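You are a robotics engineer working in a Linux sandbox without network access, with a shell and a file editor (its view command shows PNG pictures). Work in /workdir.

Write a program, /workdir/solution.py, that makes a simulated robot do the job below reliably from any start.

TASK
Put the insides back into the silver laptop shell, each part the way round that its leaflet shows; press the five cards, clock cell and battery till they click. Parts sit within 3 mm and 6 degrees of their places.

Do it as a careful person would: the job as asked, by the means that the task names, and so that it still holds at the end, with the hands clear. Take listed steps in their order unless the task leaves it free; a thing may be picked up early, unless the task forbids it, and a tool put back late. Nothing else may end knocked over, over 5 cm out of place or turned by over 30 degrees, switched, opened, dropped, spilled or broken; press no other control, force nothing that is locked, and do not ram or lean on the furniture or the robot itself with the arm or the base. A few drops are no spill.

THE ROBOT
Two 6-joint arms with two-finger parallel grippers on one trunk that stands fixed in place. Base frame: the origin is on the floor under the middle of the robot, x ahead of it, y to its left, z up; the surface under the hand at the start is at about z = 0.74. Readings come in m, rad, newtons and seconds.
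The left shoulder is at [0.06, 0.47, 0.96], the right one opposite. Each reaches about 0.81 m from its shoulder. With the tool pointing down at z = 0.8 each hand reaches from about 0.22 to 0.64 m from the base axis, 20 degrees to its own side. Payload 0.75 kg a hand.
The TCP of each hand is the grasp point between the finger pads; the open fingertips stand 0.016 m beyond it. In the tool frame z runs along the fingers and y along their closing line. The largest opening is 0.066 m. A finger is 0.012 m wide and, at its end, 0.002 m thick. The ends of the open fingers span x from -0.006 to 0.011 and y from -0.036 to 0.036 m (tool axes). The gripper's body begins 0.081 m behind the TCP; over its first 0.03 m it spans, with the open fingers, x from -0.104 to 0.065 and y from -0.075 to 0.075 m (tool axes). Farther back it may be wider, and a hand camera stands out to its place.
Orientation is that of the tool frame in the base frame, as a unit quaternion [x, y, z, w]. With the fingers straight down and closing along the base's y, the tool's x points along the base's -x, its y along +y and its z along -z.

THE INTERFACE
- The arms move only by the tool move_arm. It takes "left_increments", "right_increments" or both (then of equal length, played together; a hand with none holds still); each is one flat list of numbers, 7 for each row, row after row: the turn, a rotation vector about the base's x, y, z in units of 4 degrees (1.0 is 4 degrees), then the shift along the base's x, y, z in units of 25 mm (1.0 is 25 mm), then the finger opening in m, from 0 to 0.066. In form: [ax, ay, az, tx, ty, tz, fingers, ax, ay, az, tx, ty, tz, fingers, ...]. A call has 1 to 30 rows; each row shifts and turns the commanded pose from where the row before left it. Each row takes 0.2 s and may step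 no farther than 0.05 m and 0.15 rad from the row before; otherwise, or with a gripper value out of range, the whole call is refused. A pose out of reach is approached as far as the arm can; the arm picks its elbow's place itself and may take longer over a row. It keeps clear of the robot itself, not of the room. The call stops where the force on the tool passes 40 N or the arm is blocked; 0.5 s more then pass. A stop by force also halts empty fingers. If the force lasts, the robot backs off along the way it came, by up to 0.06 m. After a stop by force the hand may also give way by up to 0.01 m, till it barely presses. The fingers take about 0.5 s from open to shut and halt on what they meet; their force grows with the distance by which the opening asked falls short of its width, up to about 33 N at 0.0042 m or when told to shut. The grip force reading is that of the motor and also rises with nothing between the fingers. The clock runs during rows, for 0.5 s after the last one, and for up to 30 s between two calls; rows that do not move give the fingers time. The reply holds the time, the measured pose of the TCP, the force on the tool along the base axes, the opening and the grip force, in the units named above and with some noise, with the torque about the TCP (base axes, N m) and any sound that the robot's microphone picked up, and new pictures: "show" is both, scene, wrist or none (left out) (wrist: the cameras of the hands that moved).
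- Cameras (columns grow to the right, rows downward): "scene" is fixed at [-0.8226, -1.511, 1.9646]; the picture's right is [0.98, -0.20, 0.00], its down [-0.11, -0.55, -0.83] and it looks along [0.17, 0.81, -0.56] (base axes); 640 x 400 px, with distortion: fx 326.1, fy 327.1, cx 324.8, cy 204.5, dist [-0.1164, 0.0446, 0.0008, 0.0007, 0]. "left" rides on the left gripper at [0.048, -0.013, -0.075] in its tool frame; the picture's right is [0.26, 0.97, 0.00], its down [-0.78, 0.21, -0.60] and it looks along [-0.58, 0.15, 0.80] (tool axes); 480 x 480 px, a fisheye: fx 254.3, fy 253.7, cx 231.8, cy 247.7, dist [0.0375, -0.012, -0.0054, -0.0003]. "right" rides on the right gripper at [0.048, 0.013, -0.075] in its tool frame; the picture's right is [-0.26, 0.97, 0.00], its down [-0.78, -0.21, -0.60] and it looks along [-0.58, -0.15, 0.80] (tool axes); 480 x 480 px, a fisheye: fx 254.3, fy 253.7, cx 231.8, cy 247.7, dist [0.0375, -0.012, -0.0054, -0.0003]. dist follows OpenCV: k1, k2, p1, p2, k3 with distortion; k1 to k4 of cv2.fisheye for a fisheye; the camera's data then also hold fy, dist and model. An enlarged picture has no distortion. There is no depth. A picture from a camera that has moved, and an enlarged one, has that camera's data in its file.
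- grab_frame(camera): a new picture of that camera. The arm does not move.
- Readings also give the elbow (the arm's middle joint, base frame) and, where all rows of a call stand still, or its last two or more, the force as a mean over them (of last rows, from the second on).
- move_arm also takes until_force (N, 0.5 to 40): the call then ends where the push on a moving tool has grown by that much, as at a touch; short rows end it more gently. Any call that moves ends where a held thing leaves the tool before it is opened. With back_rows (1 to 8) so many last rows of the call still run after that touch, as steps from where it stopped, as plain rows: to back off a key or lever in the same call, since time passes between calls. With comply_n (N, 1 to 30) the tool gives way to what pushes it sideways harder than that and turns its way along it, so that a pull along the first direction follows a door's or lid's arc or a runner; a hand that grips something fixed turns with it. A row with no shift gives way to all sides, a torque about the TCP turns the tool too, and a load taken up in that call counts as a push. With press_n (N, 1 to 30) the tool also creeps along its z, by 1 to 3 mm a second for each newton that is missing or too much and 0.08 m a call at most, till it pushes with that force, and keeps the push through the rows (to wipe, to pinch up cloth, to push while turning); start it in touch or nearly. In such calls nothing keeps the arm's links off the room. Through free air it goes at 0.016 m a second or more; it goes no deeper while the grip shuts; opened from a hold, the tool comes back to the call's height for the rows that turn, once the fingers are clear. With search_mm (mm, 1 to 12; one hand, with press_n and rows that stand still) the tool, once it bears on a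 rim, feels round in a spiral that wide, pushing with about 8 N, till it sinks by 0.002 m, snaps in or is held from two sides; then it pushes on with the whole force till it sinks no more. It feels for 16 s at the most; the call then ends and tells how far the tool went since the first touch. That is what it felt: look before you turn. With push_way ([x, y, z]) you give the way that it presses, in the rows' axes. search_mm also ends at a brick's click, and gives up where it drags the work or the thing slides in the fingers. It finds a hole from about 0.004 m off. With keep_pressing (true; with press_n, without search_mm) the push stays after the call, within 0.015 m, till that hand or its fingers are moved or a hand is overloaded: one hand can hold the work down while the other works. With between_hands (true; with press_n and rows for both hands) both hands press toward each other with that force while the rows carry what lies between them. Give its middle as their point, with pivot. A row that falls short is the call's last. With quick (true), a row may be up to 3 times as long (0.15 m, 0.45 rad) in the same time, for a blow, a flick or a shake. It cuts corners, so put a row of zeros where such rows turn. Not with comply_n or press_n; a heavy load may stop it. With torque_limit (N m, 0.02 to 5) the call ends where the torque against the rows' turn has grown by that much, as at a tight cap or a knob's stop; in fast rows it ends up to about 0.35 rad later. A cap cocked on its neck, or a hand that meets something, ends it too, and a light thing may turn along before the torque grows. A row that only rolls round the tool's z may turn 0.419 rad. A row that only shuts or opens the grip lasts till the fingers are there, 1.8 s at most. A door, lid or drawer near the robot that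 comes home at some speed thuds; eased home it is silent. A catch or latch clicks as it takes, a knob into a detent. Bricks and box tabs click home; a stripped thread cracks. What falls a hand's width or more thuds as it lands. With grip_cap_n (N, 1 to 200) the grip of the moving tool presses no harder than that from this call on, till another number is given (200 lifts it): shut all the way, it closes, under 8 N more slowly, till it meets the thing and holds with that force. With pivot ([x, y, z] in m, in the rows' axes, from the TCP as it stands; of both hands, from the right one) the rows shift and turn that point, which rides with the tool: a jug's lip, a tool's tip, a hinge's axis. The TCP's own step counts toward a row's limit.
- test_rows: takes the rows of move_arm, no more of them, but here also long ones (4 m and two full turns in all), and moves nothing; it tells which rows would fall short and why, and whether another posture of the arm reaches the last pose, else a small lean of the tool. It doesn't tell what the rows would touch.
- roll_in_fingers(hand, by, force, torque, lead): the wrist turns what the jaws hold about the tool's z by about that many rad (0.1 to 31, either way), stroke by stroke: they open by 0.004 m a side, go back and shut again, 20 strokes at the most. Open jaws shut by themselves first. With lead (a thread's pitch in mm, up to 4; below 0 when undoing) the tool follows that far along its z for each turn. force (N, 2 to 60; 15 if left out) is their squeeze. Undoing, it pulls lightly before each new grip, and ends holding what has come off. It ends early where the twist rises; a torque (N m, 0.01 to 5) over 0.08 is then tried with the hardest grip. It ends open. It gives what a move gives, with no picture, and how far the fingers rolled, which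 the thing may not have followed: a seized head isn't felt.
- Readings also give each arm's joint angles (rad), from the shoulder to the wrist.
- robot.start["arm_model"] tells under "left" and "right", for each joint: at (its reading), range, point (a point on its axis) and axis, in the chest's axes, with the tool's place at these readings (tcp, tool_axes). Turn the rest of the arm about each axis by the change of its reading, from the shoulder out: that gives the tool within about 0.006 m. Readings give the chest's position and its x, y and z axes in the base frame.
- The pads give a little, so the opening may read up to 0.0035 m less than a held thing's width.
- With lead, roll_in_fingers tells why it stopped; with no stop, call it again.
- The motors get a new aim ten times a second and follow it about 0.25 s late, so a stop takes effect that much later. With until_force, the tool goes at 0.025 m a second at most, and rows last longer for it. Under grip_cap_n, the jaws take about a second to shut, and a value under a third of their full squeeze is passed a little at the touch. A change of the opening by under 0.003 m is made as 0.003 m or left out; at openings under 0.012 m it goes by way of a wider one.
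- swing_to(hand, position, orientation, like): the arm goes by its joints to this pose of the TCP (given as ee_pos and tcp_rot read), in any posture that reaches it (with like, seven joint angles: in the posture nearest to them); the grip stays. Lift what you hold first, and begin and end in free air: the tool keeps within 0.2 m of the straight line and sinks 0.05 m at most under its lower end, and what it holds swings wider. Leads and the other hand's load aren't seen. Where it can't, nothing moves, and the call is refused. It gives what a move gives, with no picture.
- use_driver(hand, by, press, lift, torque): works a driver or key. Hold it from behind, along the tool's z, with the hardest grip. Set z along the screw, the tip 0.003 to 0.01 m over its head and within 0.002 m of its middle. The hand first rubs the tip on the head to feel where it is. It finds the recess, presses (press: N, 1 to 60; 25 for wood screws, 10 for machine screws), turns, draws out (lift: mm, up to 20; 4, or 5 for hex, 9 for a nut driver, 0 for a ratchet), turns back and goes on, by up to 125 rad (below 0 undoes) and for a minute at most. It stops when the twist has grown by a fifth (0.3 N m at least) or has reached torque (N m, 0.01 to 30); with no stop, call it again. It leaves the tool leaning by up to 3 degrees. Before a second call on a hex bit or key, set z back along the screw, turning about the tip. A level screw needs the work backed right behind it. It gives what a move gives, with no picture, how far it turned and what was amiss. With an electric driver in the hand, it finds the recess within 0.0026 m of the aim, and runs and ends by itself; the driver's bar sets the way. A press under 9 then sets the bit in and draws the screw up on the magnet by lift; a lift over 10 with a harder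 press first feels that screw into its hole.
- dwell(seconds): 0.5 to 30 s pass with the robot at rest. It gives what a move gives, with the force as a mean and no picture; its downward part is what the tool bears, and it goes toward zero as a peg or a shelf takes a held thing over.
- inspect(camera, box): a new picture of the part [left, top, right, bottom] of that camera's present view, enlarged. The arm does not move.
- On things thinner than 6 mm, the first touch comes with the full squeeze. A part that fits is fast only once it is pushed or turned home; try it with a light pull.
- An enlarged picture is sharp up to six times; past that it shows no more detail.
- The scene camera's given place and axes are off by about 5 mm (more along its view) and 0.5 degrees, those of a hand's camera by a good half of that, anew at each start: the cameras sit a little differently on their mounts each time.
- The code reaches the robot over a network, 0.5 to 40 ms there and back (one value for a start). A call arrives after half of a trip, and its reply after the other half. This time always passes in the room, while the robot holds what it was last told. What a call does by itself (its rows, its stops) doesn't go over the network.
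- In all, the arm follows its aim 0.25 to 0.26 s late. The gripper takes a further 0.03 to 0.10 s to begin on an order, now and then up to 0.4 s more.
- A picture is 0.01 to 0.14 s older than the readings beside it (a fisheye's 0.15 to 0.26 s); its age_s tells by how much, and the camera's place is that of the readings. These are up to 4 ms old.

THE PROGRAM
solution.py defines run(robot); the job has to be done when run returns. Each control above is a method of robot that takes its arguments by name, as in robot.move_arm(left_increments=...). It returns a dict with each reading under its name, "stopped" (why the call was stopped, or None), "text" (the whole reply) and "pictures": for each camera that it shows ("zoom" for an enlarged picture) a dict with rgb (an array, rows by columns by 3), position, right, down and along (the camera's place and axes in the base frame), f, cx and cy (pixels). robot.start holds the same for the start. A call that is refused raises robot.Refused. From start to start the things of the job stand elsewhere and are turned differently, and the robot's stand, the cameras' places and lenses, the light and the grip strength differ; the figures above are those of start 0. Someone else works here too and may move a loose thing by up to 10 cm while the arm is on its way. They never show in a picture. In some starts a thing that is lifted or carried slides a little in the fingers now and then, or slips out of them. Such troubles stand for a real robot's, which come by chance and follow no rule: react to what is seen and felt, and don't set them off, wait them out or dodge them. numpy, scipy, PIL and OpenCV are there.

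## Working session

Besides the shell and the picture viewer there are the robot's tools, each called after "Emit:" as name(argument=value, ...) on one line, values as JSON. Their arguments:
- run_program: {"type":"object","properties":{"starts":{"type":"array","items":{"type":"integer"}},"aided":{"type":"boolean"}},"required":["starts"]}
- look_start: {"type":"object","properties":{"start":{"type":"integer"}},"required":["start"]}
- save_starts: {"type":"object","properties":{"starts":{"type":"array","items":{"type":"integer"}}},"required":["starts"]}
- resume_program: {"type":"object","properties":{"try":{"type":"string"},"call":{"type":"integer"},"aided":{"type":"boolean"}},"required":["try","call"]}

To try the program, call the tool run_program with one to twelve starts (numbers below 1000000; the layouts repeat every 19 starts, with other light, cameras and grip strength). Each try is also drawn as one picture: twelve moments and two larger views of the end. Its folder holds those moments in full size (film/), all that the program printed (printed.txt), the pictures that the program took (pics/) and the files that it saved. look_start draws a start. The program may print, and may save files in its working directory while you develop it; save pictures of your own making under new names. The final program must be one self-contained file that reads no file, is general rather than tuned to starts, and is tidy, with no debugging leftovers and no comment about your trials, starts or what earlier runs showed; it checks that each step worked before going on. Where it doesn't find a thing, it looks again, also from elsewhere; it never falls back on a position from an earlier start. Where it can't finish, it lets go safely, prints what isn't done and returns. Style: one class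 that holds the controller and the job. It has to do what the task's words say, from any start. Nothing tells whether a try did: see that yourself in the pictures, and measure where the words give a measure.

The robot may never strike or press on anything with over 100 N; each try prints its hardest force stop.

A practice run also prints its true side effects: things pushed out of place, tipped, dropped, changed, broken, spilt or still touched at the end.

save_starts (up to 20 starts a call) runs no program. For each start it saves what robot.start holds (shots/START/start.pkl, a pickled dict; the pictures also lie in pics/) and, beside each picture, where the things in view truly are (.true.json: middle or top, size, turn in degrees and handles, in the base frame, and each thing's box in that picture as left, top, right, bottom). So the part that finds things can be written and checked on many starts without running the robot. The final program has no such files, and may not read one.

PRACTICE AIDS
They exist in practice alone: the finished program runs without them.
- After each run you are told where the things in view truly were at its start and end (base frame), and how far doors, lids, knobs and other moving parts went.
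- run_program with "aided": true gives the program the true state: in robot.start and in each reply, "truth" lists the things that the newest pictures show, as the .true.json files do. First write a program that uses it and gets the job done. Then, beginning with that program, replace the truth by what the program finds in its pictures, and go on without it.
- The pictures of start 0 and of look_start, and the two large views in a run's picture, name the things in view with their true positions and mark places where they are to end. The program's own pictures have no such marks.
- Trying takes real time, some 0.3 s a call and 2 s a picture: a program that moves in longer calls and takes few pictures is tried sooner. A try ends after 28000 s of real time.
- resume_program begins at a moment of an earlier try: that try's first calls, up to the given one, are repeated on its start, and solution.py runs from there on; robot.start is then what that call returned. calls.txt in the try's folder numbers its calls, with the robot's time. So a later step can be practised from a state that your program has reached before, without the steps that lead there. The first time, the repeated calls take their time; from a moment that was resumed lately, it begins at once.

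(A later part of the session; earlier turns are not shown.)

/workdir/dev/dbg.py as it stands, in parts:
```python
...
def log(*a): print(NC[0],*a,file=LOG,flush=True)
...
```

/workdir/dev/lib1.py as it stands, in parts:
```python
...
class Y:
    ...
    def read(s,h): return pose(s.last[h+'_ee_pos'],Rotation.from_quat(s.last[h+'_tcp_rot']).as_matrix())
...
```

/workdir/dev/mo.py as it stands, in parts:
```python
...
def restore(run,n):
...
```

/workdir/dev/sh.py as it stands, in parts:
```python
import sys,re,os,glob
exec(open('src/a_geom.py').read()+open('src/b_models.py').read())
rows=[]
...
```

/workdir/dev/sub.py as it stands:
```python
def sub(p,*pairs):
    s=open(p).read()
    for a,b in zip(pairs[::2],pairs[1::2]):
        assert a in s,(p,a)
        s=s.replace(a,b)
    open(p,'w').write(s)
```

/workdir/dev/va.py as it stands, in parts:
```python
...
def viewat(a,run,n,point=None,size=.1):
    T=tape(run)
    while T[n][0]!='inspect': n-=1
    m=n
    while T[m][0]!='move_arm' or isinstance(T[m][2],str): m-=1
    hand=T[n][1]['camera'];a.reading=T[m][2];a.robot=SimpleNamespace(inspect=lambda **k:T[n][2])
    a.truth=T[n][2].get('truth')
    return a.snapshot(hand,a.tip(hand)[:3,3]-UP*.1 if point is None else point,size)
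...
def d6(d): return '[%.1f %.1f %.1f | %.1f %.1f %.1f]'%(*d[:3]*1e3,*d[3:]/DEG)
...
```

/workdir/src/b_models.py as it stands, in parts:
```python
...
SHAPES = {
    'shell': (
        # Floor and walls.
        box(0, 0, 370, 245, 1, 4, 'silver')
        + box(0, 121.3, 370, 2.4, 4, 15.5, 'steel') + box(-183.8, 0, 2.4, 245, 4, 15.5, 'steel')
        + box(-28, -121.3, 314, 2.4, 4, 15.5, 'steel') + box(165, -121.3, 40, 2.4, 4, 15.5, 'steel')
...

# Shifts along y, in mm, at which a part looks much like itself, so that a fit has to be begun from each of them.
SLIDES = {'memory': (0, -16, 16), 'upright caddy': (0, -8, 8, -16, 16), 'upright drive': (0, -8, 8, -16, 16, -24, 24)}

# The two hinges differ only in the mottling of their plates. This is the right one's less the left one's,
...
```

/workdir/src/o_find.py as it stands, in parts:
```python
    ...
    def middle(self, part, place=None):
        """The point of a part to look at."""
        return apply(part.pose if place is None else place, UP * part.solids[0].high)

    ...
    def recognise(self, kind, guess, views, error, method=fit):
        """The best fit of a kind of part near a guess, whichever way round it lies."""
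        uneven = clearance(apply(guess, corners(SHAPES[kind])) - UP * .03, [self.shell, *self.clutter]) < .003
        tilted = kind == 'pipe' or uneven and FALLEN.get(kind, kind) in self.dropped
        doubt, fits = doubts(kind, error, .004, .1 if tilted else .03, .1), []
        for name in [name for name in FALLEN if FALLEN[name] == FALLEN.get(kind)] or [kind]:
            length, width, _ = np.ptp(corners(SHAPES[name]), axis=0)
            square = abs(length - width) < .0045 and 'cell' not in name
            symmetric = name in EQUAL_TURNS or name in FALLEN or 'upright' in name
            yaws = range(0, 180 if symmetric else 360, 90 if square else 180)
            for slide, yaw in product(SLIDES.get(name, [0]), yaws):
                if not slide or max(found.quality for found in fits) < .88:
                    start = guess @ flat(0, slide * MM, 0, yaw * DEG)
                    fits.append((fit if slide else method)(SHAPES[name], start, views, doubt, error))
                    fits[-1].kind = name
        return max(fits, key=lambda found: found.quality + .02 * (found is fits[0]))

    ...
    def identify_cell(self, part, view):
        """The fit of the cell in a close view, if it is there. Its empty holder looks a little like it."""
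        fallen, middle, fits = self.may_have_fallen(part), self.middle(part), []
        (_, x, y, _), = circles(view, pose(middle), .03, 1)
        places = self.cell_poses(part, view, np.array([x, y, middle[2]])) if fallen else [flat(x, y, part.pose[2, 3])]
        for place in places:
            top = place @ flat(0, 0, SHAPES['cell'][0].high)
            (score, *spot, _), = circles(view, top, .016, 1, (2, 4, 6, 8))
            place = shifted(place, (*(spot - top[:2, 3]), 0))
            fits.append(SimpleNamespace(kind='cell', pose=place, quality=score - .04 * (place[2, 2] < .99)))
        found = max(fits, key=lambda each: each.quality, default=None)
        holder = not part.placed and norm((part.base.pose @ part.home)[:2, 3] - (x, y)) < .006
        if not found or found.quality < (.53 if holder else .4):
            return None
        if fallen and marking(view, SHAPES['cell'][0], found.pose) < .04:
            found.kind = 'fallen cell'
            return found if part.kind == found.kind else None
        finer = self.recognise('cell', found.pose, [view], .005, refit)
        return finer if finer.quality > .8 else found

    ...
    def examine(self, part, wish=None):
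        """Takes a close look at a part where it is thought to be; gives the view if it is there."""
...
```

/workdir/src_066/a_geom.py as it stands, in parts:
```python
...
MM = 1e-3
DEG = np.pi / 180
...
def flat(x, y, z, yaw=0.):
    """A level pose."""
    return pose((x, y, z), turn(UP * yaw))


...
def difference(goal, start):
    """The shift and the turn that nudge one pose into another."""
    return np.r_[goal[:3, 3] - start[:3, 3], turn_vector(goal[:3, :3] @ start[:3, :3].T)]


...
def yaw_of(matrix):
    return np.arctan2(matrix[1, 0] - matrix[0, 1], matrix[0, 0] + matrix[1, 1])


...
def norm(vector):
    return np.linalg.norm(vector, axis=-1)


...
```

View /tmp/a.png

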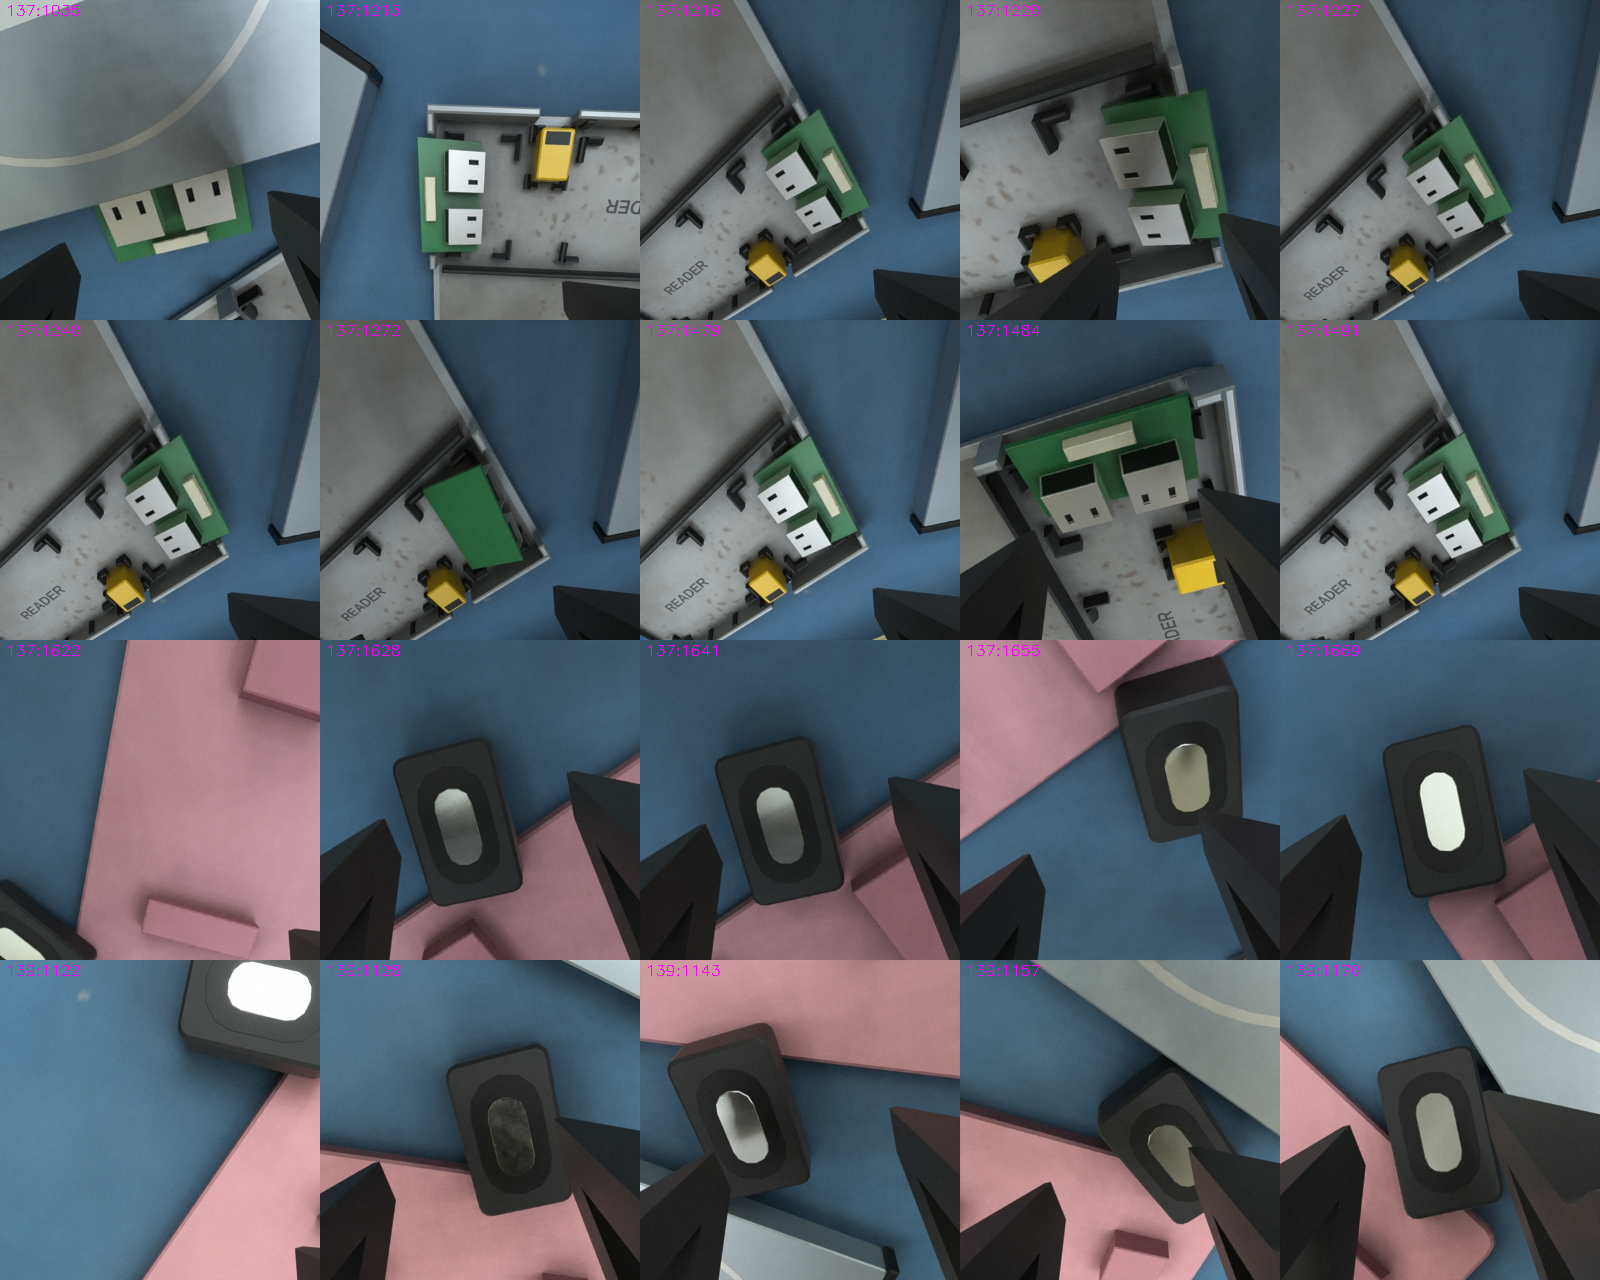

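View /tmp/b.png

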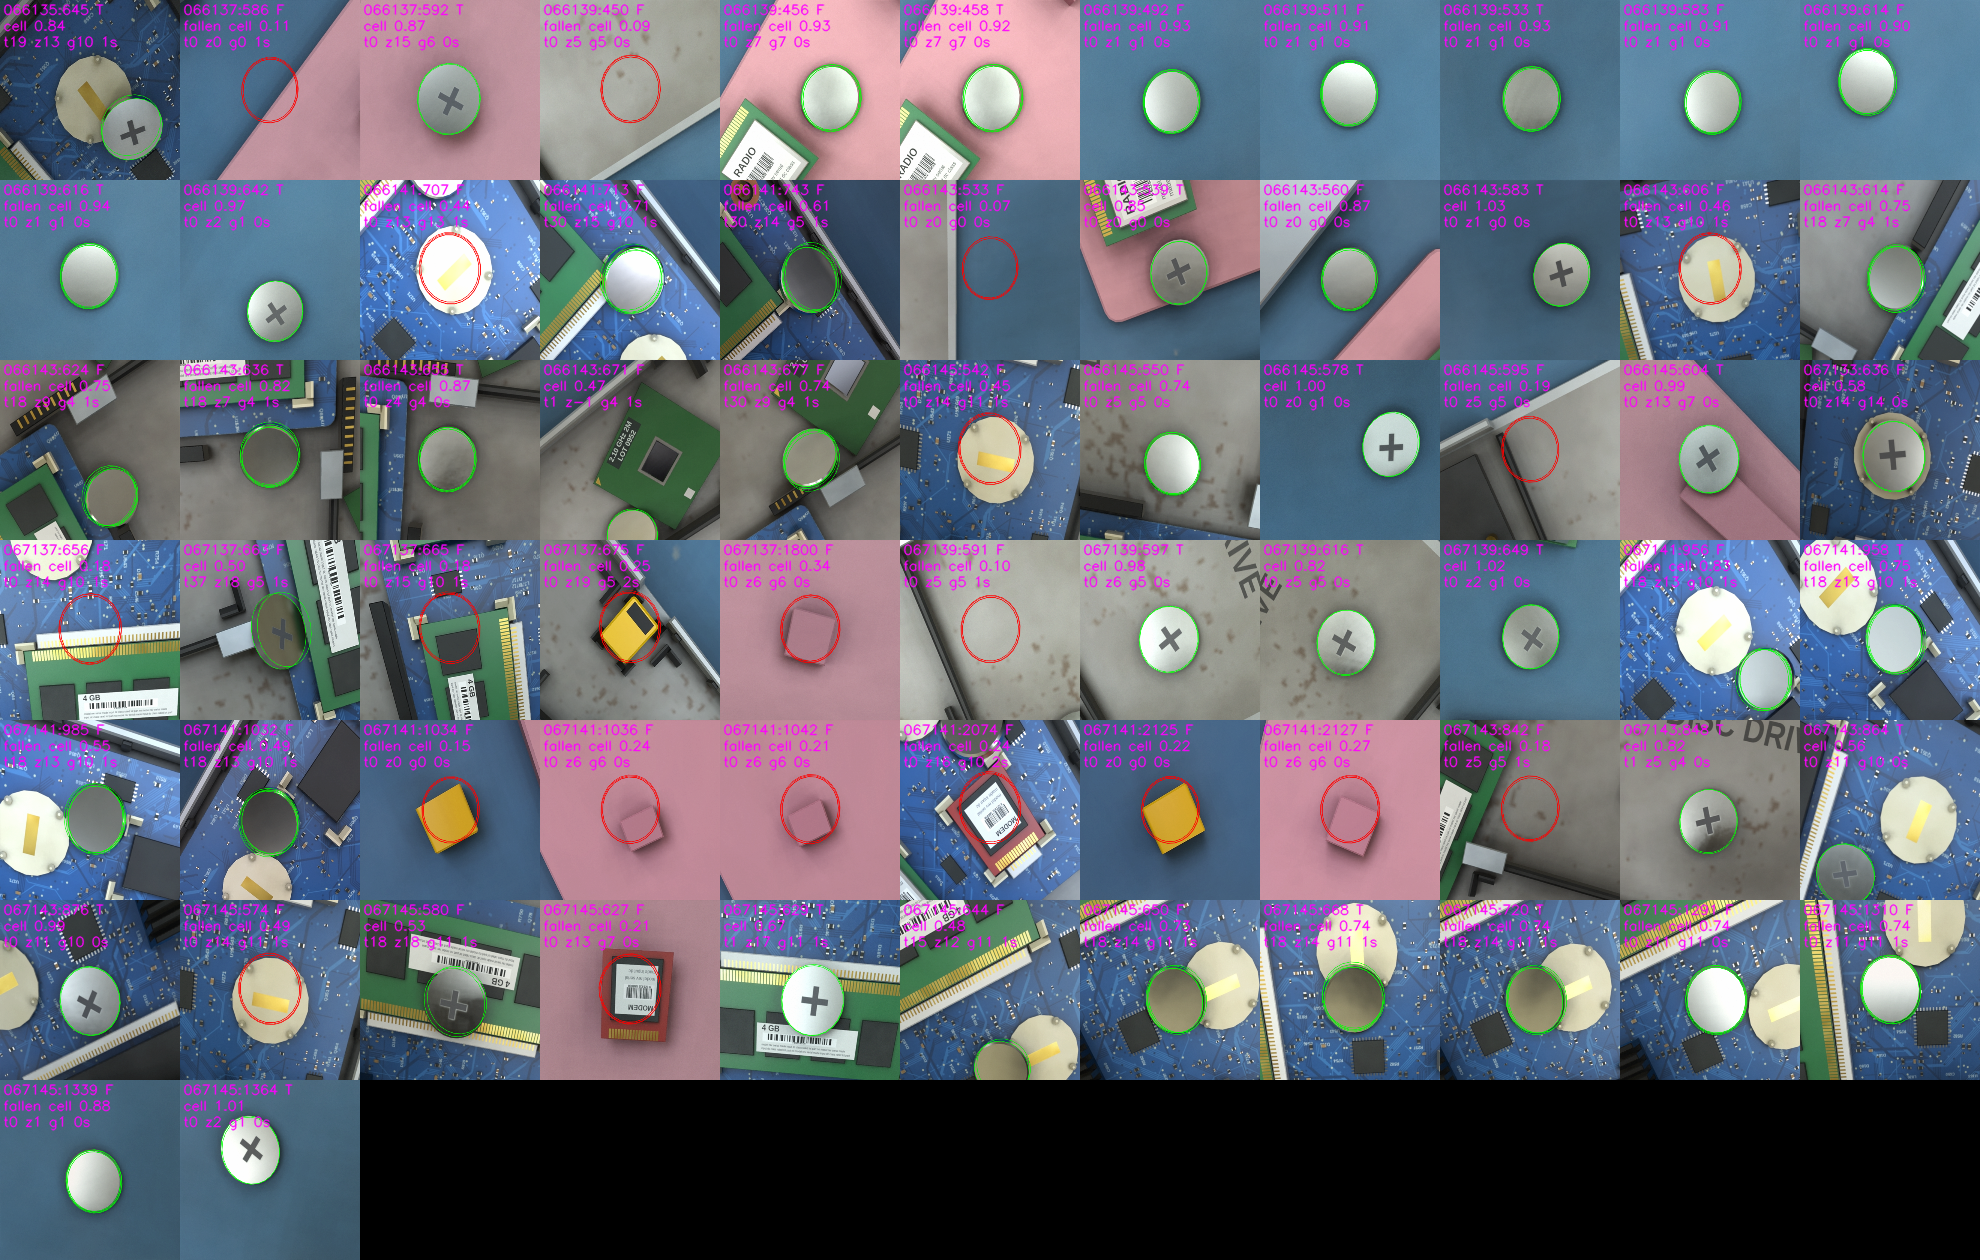

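```bash
cd /workdir && python3 - <<'EOF'
exec(open('dev/sub.py').read())
p='src/o_find.py'
sub('src/b_models.py','''# Shifts along y, in mm, at which a part looks much like itself, so that a fit has to be begun from each of them.
SLIDES = {'memory': (0, -16, 16), 'upright caddy': (0, -8, 8, -16, 16), 'upright drive': (0, -8, 8, -16, 16, -24, 24)}
''','''# Shifts, in mm, at which a part looks much like itself, either way round, so that a fit has to be begun from each.
SLIDES = {'memory': [(0, -16), (0, 16)], 'port': [(10, 0)], 'reader': [(0, -8)],
          'upright caddy': [(0, y) for y in (-8, 8, -16, 16)],
          'upright drive': [(0, y) for y in (-8, 8, -16, 16, -24, 24)]}
''')
sub(p,'''            for slide, yaw in product(SLIDES.get(name, [0]), yaws):
                if not slide or max(found.quality for found in fits) < .88:
                    start = guess @ flat(0, slide * MM, 0, yaw * DEG)
                    fits.append((fit if slide else method)(SHAPES[name], start, views, doubt, error))
''','''            for (x, y), yaw in product([(0, 0), *SLIDES.get(name, [])], yaws):
                if not (x or y) or max(found.quality for found in fits) < .88:
                    start = guess @ flat(x * MM, y * MM, 0, yaw * DEG)
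                    fits.append((fit if x or y else method)(SHAPES[name], start, views, doubt, error))
''',
'''        holder = not part.placed and norm((part.base.pose @ part.home)[:2, 3] - (x, y)) < .006
        if not found or found.quality < (.53 if holder else .4):
''','''        holder = not part.placed and norm((part.base.pose @ part.home)[:2, 3] - (x, y)) < .006
        if not found or found.quality < (.53 if holder or norm(middle[:2] - (x, y)) > .01 else .4):
''')
EOF
grep -n SLIDES src/*.py
python3 - <<'EOF'
import glob,re,collections
Q=collections.defaultdict(list)
for f in sorted(glob.glob('/workdir/runs/06[0-7]*/log.txt')):
    L=open(f).read().split('\n');best={}
    for l in L:
        m=re.match(r'(\d+) +fit (\w+) q(\S+) n(\d+)',l)
        if m: best.setdefault((m[1],m[2]),[]).append((float(m[3])*int(m[4]),float(m[3])))
        m=re.match(r'(\d+) +inspect (\w+) True',l)
        if m and (m[1],m[2]) in best: Q[m[2]].append(max(best[m[1],m[2]])[1])
for k,v in Q.items(): print(k,len(v),sorted(v)[:12],'median',sorted(v)[len(v)//2])
EOF
awk '$1>=1212 && $1<=1240 || $1>=1475 && $1<=1492' runs/067_start137/log.txt | grep -e 'fit port' -e inspect | cut -c1-110 | awk '{k=$1 $2; if(k!=l) print; l=k}'
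cat > /tmp/t14.py <<'EOF'
exec(open('dev/va.py').read())
R='runs/067_start137'
for n in (1033,1068,1086,1218,1331,1358):
    a=restore(R,n);p=[p for p in a.parts if p.kind=='port'][0];view=viewat(a,R,n);a.look=lambda *x,**k:view
    y0=yaw_of(p.pose);r=a.examine(p);print(n,bool(r),d6(difference(p.pose,flat(0,0,.74))),[(t['centre'],t['yaw']) for t in a.truth if 'port' in t['name']])
EOF
python3 /tmp/t14.py
```

```text
src/b_models.py:210:SLIDES = {'memory': [(0, -16), (0, 16)], 'port': [(10, 0)], 'reader': [(0, -8)],
src/o_find.py:150:            for (x, y), yaw in product([(0, 0), *SLIDES.get(name, [])], yaws):
blower 41 [0.9, 0.9, 0.9, 0.9, 0.9, 0.91, 0.91, 0.92, 0.93, 0.93, 0.93, 0.93] median 0.94
jack 130 [0.7, 0.83, 0.83, 0.83, 0.84, 0.84, 0.84, 0.84, 0.84, 0.85, 0.85, 0.85] median 0.9
board 41 [0.96, 0.96, 0.96, 0.96, 0.96, 0.96, 0.96, 0.96, 0.96, 0.96, 0.96, 0.96] median 0.97
chip 40 [0.77, 0.81, 0.81, 0.81, 0.81, 0.82, 0.82, 0.82, 0.82, 0.82, 0.83, 0.83] median 0.85
pipe 126 [0.61, 0.63, 0.67, 0.68, 0.68, 0.68, 0.68, 0.69, 0.69, 0.69, 0.69, 0.69] median 0.73
memory 86 [0.61, 0.61, 0.62, 0.62, 0.63, 0.8, 0.8, 0.8, 0.8, 0.8, 0.8, 0.81] median 0.84
cell 40 [0.59, 0.61, 0.62, 0.62, 0.66, 0.69, 0.73, 0.73, 0.74, 0.77, 0.78, 0.79] median 0.92
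modem 41 [0.86, 0.87, 0.88, 0.88, 0.88, 0.88, 0.88, 0.88, 0.88, 0.88, 0.88, 0.88] median 0.89
radio 39 [0.71, 0.72, 0.73, 0.73, 0.73, 0.74, 0.74, 0.75, 0.75, 0.75, 0.75, 0.75] median 0.78
storage 42 [0.82, 0.82, 0.85, 0.87, 0.89, 0.9, 0.91, 0.91, 0.92, 0.92, 0.92, 0.92] median 0.94
port 128 [0.9, 0.9, 0.9, 0.9, 0.9, 0.9, 0.9, 0.9, 0.9, 0.9, 0.9, 0.9] median 0.92
reader 137 [0.87, 0.88, 0.88, 0.88, 0.88, 0.88, 0.88, 0.88, 0.89, 0.89, 0.89, 0.89] median 0.97
caddy 91 [0.71, 0.77, 0.83, 0.83, 0.87, 0.87, 0.93, 0.95, 0.97, 0.98, 0.99, 1.0] median 1.0
drive 91 [0.91, 0.91, 0.92, 0.94, 0.94, 0.94, 0.95, 0.95, 0.95, 0.95, 0.95, 0.95] median 1.0
speaker 273 [0.76, 0.77, 0.77, 0.77, 0.77, 0.78, 0.79, 0.79, 0.79, 0.79, 0.79, 0.8] median 0.93
battery 31 [0.85, 0.89, 0.9, 0.9, 0.91, 0.91, 0.91, 0.92, 0.92, 0.93, 0.93, 0.93] median 0.95
hinge 109 [0.65, 0.68, 0.69, 0.71, 0.72, 0.72, 0.72, 0.73, 0.73, 0.74, 0.74, 0.75] median 0.8
1213      fit port q0.61 n245 [0.9 -0.1 1.4 | 0.4 0.3 0.4] z-738.6
1216      fit port q0.47 n469 [0.8 -0.1 2.1 | -0.1 -3.3 -0.1] z-737.9
1216    inspect port False [0.8 -0.1 1.5 | 0.4 -1.6 -0.0][0.9 -0.1 1.4 | 0.4 0.3 0.4]
1220      fit port q0.22 n153 [-0.4 -0.5 -0.7 | 0.1 0.0 2.2] z4.4
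1225      fit port q0.59 n175 [0.8 -0.2 0.4 | 0.2 0.4 -0.0] z-739.6
1227      fit port q0.41 n348 [0.8 -0.2 0.6 | 0.3 1.5 0.4] z-739.4
1227    inspect port False [1.0 -0.2 0.9 | 0.2 -4.1 0.2][1.6 -0.2 0.5 | 0.4 -4.6 0.2]
1232      fit port q0.37 n225 [0.2 0.3 1.5 | -0.2 -0.1 0.0] z6.3
1237      fit port q0.58 n187 [0.7 -0.2 0.3 | -0.1 0.8 0.5] z-739.7
1240      fit port q0.41 n348 [0.9 -0.2 0.6 | 0.3 1.2 0.5] z-739.4
1240    inspect port False [0.9 -1.9 -0.6 | -1.8 -0.6 0.7][1.5 -0.1 0.7 | 0.1 -3.7 0.4]
1477      fit port q0.65 n258 [-3.5 0.1 0.4 | -0.7 -1.6 -1.5] z-739.6
1479      fit port q0.57 n608 [-3.6 0.1 2.1 | -0.9 -2.7 -1.5] z-737.9
1479    inspect port False [-3.6 0.0 2.0 | -1.5 -2.8 -1.5][-3.6 0.1 2.1 | -0.9 -2.7 -1.5]
1484      fit port q0.40 n257 [-2.6 0.3 0.2 | -0.1 1.1 0.6] z5.4
1489      fit port q0.68 n221 [-3.2 0.1 0.1 | 0.1 -2.3 -1.6] z-739.9
1491      fit port q0.51 n448 [-4.3 0.2 1.6 | 0.1 2.6 -1.7] z-738.4
1491    inspect port False [-3.9 0.3 1.5 | -0.0 -0.3 -2.1][-3.5 0.2 1.4 | -0.1 -3.0 -1.7]
1033 True [310.5 -175.7 0.3 | 0.0 -0.7 66.7] [([0.315, -0.169, 0.744], -113.0)]
1068 True [309.9 -175.6 0.8 | 0.2 -0.6 67.4] [([0.315, -0.169, 0.744], -113.0)]
1086 True [372.7 -344.0 2.0 | -0.3 0.1 94.7] [([0.372, -0.346, 0.744], 95.0)]
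1218 True [293.2 -128.6 9.3 | -15.3 13.8 94.0] [([0.294, -0.129, 0.752], 95.0)]
1331 True [375.0 -377.1 1.9 | -0.4 0.1 93.7] [([0.375, -0.379, 0.744], 94.0)]
1358 True [365.9 -358.1 1.7 | 0.0 -0.1 -55.7] [([0.366, -0.361, 0.744], -56.0)]
```

View /tmp/c.png

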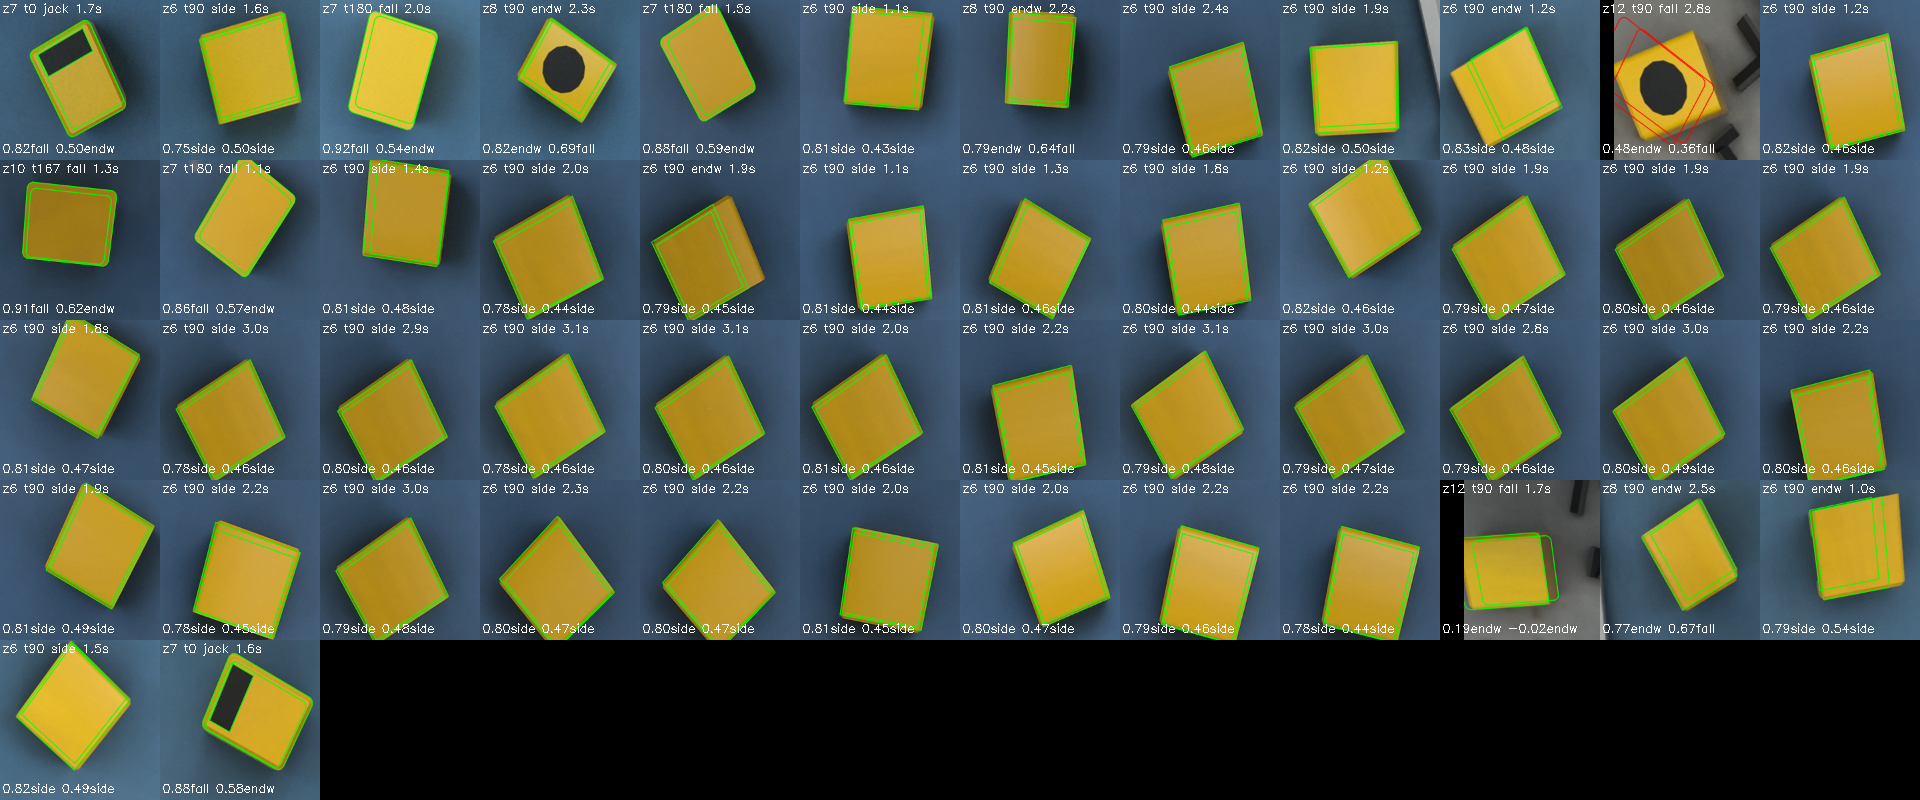

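```bash
cd /workdir && wc -l src/*.py && cat src/q_handle.py
```

```text
   165 src/a_geom.py
   494 src/b_models.py
   436 src/c_vision.py
   283 src/m_motion.py
   110 src/n_look.py
   389 src/o_find.py
   113 src/p_plan.py
   324 src/q_handle.py
   259 src/r_plates.py
   101 src/z_job.py
  2674 total

    # Taking parts and putting them down.

    def pinch(self, hand, part):
        """Shuts the fingers with the squeeze that suits a part; gives their gap."""
        self.play(hand, [], opening=0, wait=1, grip_cap_n=HANDLING[part.kind].squeeze)
        return self.reading[hand + '_finger_gap']

    def approach(self, part, leg):
        """Brings the open fingers down round a part, after a last look at it; gives their opening."""
        hand = leg.hand
        gaps = np.minimum(leg.width + MM * np.array([14, 10, 7, 5, 3.5]), WIDEST)
        points = apply(part.pose @ leg.tip, np.array([gripper(gap) for gap in gaps])) + UP * 2 * MM
        roomiest = gaps[clearance(points, self.things(part), 1.5 * MM).argmax()]
        opening = AROUND_PLATE if part.lying else max(roomiest, .012)
        depth = min(corners(part.solids)[:, 2].max() - leg.tip[2, 3], .014)
        self.travel(hand, shifted(part.pose @ leg.tip, UP * (depth + .014)), opening=opening, wait=3)

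        views = self.masked([self.snapshot(hand, self.middle(part), self.span(part))], part)
        found = refit(part.solids, part.pose, views, doubts(part.kind, .003, .002, .02, .04))
        if found.quality > (.35 if part.lying else .5):
            self.update(part, found.pose)
        elif not (leg.rough or part.placed or self.may_have_fallen(part)):
            raise RuntimeError('it has moved')

        goal = part.pose @ leg.tip
        touch = self.hover(hand, shifted(goal, UP * max(depth + .003, .006)))
        grounded = part.kind in (*CARDS, *FALLEN) and part.pose[2, 3] < self.table + PEDESTAL - 3 * MM
        stop = -2.5 * MM * min(2, part.misses + grounded)
        height = self.lower(hand, goal, stop, depth if opening < leg.width + .006 else -2 * MM, touch)
        if not stop - MM < height < 2.5 * MM:
            self.hop(hand, goal, 3 * MM)
            self.lower(hand, goal, stop, -2 * MM, touch)
        return opening

    def pick(self, part, leg):
        """Pinches a part, and checks by the fingers' gap that it is between them."""
        opening = self.approach(part, leg)
        gap = self.pinch(leg.hand, part)
        least = min(pinch[3] for pinch in PINCHES[part.kind]) * MM if leg.rough else leg.width
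        if not max(.002, least - .008) < gap < leg.width + .005:
            part.misses += 1
            self.release(leg.hand, opening)
            raise RuntimeError('the fingers missed it')
        place = inverse(self.tip(leg.hand)) @ part.pose
        place[1, 3] = inverse(leg.tip)[1, 3]
        self.held[leg.hand] = SimpleNamespace(part=part, place=place, width=min(leg.width, gap + .0035), seen=False)
        part.misses, part.placed = 0, False

    def measure_hold(self, hand, again=False):
        """Looks how the held part lies in the fingers. Once that is known, it can only have slid between the pads."""
        hold, tip, error = self.held[hand], self.tip(hand), .002 if again else .003
        part, guess = hold.part, tip @ hold.place
        view = self.snapshot(hand, self.middle(part, guess), self.span(part))
        solids, trust = part.solids, 1
        if part.kind == 'hinge':
            view, solids, trust = hide(view, bodies(solids[3:], guess)), solids[:3], np.array([1, 1, .3, .3, .3, .3])
        doubt = np.array(doubts(part.kind, error, error, .08, .08))
        if again:
            closing = np.square(hold.place[1, :3])
            least = .3 * MM * np.repeat([1, 2 / self.span(part)], 3)
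            doubt = doubt * np.sqrt(np.abs(np.r_[1 - closing, closing])) + least

        found = (fit if part.lying else refit)(solids, guess, [view], doubt * trust, 2 * error)
        if found.quality < .7 and not part.lying:
            score = 1.2 * merit(found)
            for tilt in (0, .1, -.1, .2, -.2):
                slid = fit(solids, tip @ pose(UP * 2 * MM, turn([0, tilt, 0])) @ hold.place, [view], doubt, 2 * error)
                if slid.quality > .55 and merit(slid) > score:
                    found, score = slid, merit(slid)
        change = difference(found.pose, guess)
        if found.quality > (.33 if norm(change[:3]) < 2.5 * MM and norm(change[3:]) < 5 * DEG else .45):
            hold.place, hold.seen = inverse(tip) @ found.pose, True
        elif not part.lying:
            raise RuntimeError('it is not in the fingers as it should be')

    def lose(self, hand):
        """Notes that the held part has fallen, to be sought under the hand."""
        hold, self.held[hand] = self.held[hand], None
        place = self.tip(hand) @ hold.place
        hold.part.pose = flat(*place[:2, 3], self.surface(place[:3, 3], hold.part), yaw_of(place))
        self.dropped.add(hold.part.kind)
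        raise RuntimeError('it slipped out of the fingers')

    def release(self, hand, opening=None):
        """Opens the fingers a little and draws them up. A plate on edge is first left to settle between them."""
        hold, self.held[hand] = self.held[hand], None
        if hold:
            hold.part.pose = self.tip(hand) @ hold.place
        self.play(hand, [], opening=opening or max(hold.width + .0035, .012), wait=2, grip_cap_n=200)
        if hold and hold.part.lying:
            self.play(hand, [], wait=3)
            self.play(hand, [], opening=AROUND_PLATE, wait=3)
        tip = self.tip(hand)
        self.move(hand, shifted(tip, UP * .006), pace=.002)
        self.move(hand, self.raised(hand, self.tip(hand), tip[2, 3] + .03), pace=.01)

    def over(self, hand, place, height):
        """The pose of the fingertips with the held part some way above a place."""
        return shifted(place @ inverse(self.held[hand].place), UP * height)

    def put_down(self, hand, place):
        hold, height = self.held[hand], .016
        self.travel(hand, self.over(hand, place, .026), wait=3)
        if hold.seen:
            with suppress(RuntimeError):
                self.measure_hold(hand, again=True)
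                height = .005
        touch = self.hover(hand, self.over(hand, place, height))
        self.lower(hand, place, -.01, 0, touch)
        self.release(hand)
        if hold.part.lying:
            hold.part.pose = flat(*hold.part.pose[:2, 3], place[2, 3], yaw_of(hold.part.pose))

    def tip_over(self, hand):
        """Turns the held part on toward its proper side and lets go of it as low as the hand can get over free mat."""
        part, width, start = self.held[hand].part, self.held[hand].width, self.tip(hand)
        turned = pose(rotation=tool_axes(0, (76 if 'jack' in part.kind else 112) * DEG - np.arcsin(start[2, 0])))
        turned[2, 3] = max(.013 - apply(turned, BODY)[:, 2].min(), .003 - self.bulk(hand, turned)[:, 2].min())
        places = self.free_places(part)
        places = places[places[:, 2, 3] < self.table + .002]
        tips = places @ turned
        rooms = clearance(places[:, None, :3, 3] - UP * .1, self.things(), self.span(part) / 2 + .02)
        costs = self.strain(hand, flat(0, 0, .01) @ tips, True) + 5 * norm((tips - start)[:, :3, 3]) - 150 * rooms
        for best in np.argsort(costs)[:np.isfinite(costs).sum()]:
            if clearance(self.bulk(hand, tips[best]), self.things()) > .008:
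                break
        else:
            raise RuntimeError('there is no room to turn it over')
        self.travel(hand, shifted(tips[best], UP * .008))
        self.move(hand, tips[best], pace=.002, wait=2)
        self.release(hand, width + .014)
        part.pose = flat(*part.pose[:2, 3], self.table, yaw_of(places[best]))

    # Putting parts into their places.

    def dab(self, hand, goal, height, touch):
        """As long as the held part rests on a rim, sets it down again on a widening spiral. Gives its last height."""
        hold, top = self.held[hand], height
        handling, overhang = HANDLING[hold.part.kind], -apply(inverse(hold.place), gripper(hold.width))[:, 2].min()
        depth = handling.rim - handling.drop
        for count in range(1, 13):
            if height < max(handling.drop + .35 * depth, overhang + .9 * MM, top - .7 * depth):
                break
            spot = shifted(goal, .3 * MM * np.sqrt(count) * np.array([np.cos(2.4 * count), np.sin(2.4 * count), 0]))
            self.hop(hand, spot, 3.5 * MM)
            top, height = max(top, height), self.lower(hand, spot, -.004, height, touch)
        return height

    def rub(self, hand, goal):
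        """Rubs a long part round on its rim, more firmly with each round, so that one end after the other drops in."""
        ring = np.array([turn(UP * angle)[0] for angle in np.arange(20) * np.pi / 10] + [np.zeros(3)] * 3)
        for force in (.7, 1.4, 2.1, 2.8):
            miss, _ = self.steering(hand, goal)
            if miss[2] > -2.5 * MM:
                break
            tip = shifted(self.tip(hand), (*miss[:2], 0))
            path = [self.solve(hand, shifted(tip, 1.5 * MM * ray)) for ray in ring]
            self.play(hand, path, push=force * np.cross(ring, UP) - 2 * UP, free=False)

    def insert(self, hand, home):
        """Brings the held part over its place, lines the two up by sight and feels it in."""
        hold = self.held[hand]
        part, rim = hold.part, HANDLING[hold.part.kind].rim
        target, part.clicks = part.base.pose @ home, self.clicks
        self.travel(hand, self.over(hand, target, .026), wait=3)
        self.measure_hold(hand, again=True)
        view = self.snapshot(hand, target[:3, 3], max(self.span(part) + .04, .13))
        goal = self.register(part.base, hide(view, bodies(part.solids, self.tip(hand) @ hold.place))) @ home
        touch = self.hover(hand, self.over(hand, goal, rim + 4.5 * MM))
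        height = self.lower(hand, goal, -.004, rim, touch)
        if part.kind == 'battery':
            self.rub(hand, goal)
        else:
            height = self.dab(hand, goal, height, touch)
        if part.kind == 'hinge' and height > .8 * rim:
            raise RuntimeError('it does not go on to its pins')
        if part.lying:
            self.lay_down(hand)
        else:
            self.release(hand)

    def inspect(self, part):
        """Looks at a part and at what it sits on; tells whether it is in its place.
        A small part that will not click takes two views to show its height and tilt.
        The battery and the cell only have to lie near enough to be pressed in."""
        roughly = part.kind in ('battery', 'cell')
        play = 2 if roughly else 1.25 if part.placed else 1
        miss = inverse(part.base.pose @ part.home) @ part.pose
        seats = [flat(0, 0, 0, yaw * DEG) for yaw in EQUAL_TURNS.get(part.kind, [0])]
        seat = min(seats, key=lambda turned: abs(yaw_of(inverse(turned) @ miss)))
        views, doubt, points = [], doubts(part.kind, .003, .003, .08, .08), corners(part.solids)
        for wish in None, (90, 20):
            view = self.look(self.middle(part), self.span(part) + .03, wish=wish)
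            base = self.register(part.base, view, part)
            views += self.masked([view], part)
            views[-1].camera = inverse(base @ part.home) @ view.camera
            found = max(fit(part.solids, seat, views, doubt, .005), refit(part.solids, miss, views, doubt, .005),
                        key=merit)
            miss = found.pose if found.quality > .5 else miss
            offset, height = norm(miss[:2, 3]), (apply(miss, points) - points)[:, 2].max()
            askew = 0 if part.kind == 'cell' else abs(yaw_of(inverse(seat) @ miss))
            part.placed = (found.quality > .55 and offset < 2.2 * MM * play and askew < 4 * DEG * play
                           and (roughly or height < 3.2 * MM * play))
            if part.placed and part.kind in (*CLICKING, *PLATES, 'board') or found.quality > .75 and offset > 4 * MM:
                break
        self.update(part, part.base.pose @ part.home @ (flat(*miss[:2, 3], 0, yaw_of(miss)) if part.placed else miss))
        return part.placed

    def press(self, part):
        """Presses a part down with the shut fingers, harder and harder, until it clicks."""
        top = UP * corners(part.solids)[:, 2].max()
        tips = [part.pose @ pose(top, tool_axes(heading * DEG, lean * DEG))
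                for heading in range(0, 360, 30) for lean in range(-18, 49, 6)]
        tips = np.array([shifted(tip, UP * abs(tip[2, 0]) * 5 * MM) for tip in tips])
        free = clearance(apply(tips, gripper(0)), self.things(part)) > 2 * MM
        costs = np.where(free, [self.strain(hand, tips) + 4 * tips[:, 2, 0] ** 2 for hand in HANDS], np.inf)
        if not np.isfinite(costs).any():
            raise RuntimeError('it cannot be reached to press it')
        hand, tip = HANDS[costs.argmin() // len(tips)], tips[costs.argmin() % len(tips)]
        self.travel(hand, shifted(tip, UP * .02), opening=0, grip_cap_n=10)
        self.hover(hand, shifted(tip, UP * .003))
        for force in (8, 13, 19, 25, 30):
            stopped = self.send(hand, [self.aim[hand]] * 8, press_n=force, push_way=[0, 0, -1])
            part.clicked = self.clicks > part.clicks
            if stopped or part.clicked:
                break
        self.move(hand, shifted(self.tip(hand), UP * .02), pace=.005)
        if not part.clicked:
            raise RuntimeError('it did not click')

    def deliver(self, part, leg, away):
        """Puts the held part in its place or, failing that, somewhere better; tells whether it got there."""
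        hand, hold = leg.hand, self.held[leg.hand]
        if leg.towed:
            self.move(hand, *flat(0, 0, .004) @ self.tow_path(part, leg.relay) @ inverse(hold.place), pace=.008)
            self.release(hand)
            return True
        self.move(hand, shifted(self.tip(hand), UP * .02), pace=.005)
        if part.kind in FALLEN and leg.relay is None:
            self.tip_over(hand)
            return True
        if not leg.rough and part.kind not in FALLEN:
            self.measure_hold(hand)
            grip = grip_set(part.kind, [shifted(inverse(hold.place), UP * .9 * MM)], [hold.width], [0])
            leg = self.route(part, grip, np.array([[0 if other == hand else np.inf] for other in HANDS]), away)
        if np.isfinite(leg.cost) and leg.relay is None:
            self.insert(hand, leg.home)
            return self.inspect(part)
        self.put_down(hand, part.pose if leg.relay is None else leg.relay)
        return leg.relay is not None

    def fetch(self, part, away=None):
        """One leg of a part's way. A grip with which that does not work out is shunned from then on."""
        leg = self.plan(part, away)
        push = self.may_have_fallen(part) and (not leg or part.misses > 2) and self.dislodging(part)
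        if push:
            part.misses = 0
            self.shove(part, push)
        elif leg:
            part.shunned.append(leg.tip)
            self.pick(part, leg)
            if self.deliver(part, leg, away):
                part.shunned.pop()
        elif away is None:
            self.make_room(part)
        else:
            raise RuntimeError(f'the {part.kind} is in its way')

    def escapes(self, part):
        """Headings and distances by which a part can slide, roughly in the order of how open the ground is there."""
        points, others = apply(part.pose, footprint(part.solids)), self.things(part)
        headings, distances = yaw_of(self.shell.pose) + np.radians(range(0, 360, 30)), np.arange(0, .081, .005)
        shifts = np.c_[np.cos(headings), np.sin(headings), 0 * headings][:, None, None] * distances[:, None, None]
        rooms = clearance(points + shifts + UP * 2 * MM, others)
        free = (np.minimum.accumulate(rooms, 1) > min(rooms[0, 0], 0) - .5 * MM) & (distances > .012)
        lying = points * (1, 1, 0) + UP * (self.ground(part, part.pose) + 2 * MM)
        openness = clearance((lying + shifts)[..., None, :], others, .02).mean(2)
        scores = openness - .03 * distances + 1.5 * MM * self.random.random((len(headings), 1))
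        return [(headings[row], distances[column])
                for row, column in sorted(np.argwhere(free), key=lambda cell: -scores[tuple(cell)])]

    def dislodging(self, part):
        """A way, if any, to push a small part with the shut fingers out of where it cannot be pinched."""
        axes = np.array([tool_axes(heading * DEG, lean * DEG)
                         for heading, lean in product(range(0, 360, 90), (-20, 0, 20, 35))])
        for heading, distance in self.escapes(part)[:60]:
            frame = flat(*part.pose[:3, 3], heading)
            points, paths, costs = apply(inverse(frame) @ part.pose, footprint(part.solids)), [], []
            for rotation, share in product(axes, (0, -.3, .3)):
                across, half = share * np.ptp(points[:, 1]), np.abs(rotation[:, 0]) * 5 * MM
                x, _, z = points[np.argmin(points[:, 0] + 2 * np.abs(points[:, 1] - across))]
                stops = np.linspace(points[:, 0].min() - .006, x + distance - .002, 8) - half[0]
                paths.append([frame @ pose((stop, across, z + half[2] + 1.5 * MM), rotation) for stop in stops])
                costs.append(8 * abs(share) + 300 * (half[0] + half[2]))
            push = self.easiest(part, np.array(paths), np.array(costs), 0, .4 * MM)
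            if push:
                push.path = flat(0, 0, -2.5 * MM) @ push.path
                push.places = frame @ [flat(way, 0, 0) for way in np.linspace(0, distance, 7)]
                return push
        return None

    def put_aside(self, part, point):
        self.locate(part)
        if part.kind not in PINCHES:
            raise RuntimeError(f'the {part.kind} is in its way')
        self.fetch(part, point)

    def make_room(self, part):
        """Puts aside the loose part that lies nearest to one that is hemmed in."""
        point = part.pose[:3, 3]
        others = [other for other in self.loose(part) if other.kind in PINCHES]
        distances = [norm(other.pose[:3, 3] - point) for other in others]
        if min(distances, default=np.inf) >= ROOM + .1:
            raise RuntimeError('there is no way to bring it to its place')
        self.put_aside(others[np.argmin(distances)], point)

    def clear_place(self, part):
        """Puts aside the loose parts that lie where one belongs."""
        own = part.lying or part
        home = part.base.pose @ own.home
        for other in self.loose(part):
            if clearance(apply(home, footprint(own.solids)) - UP * .02, [other]) < -2 * MM:
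                self.put_aside(other, home[:3, 3])
```

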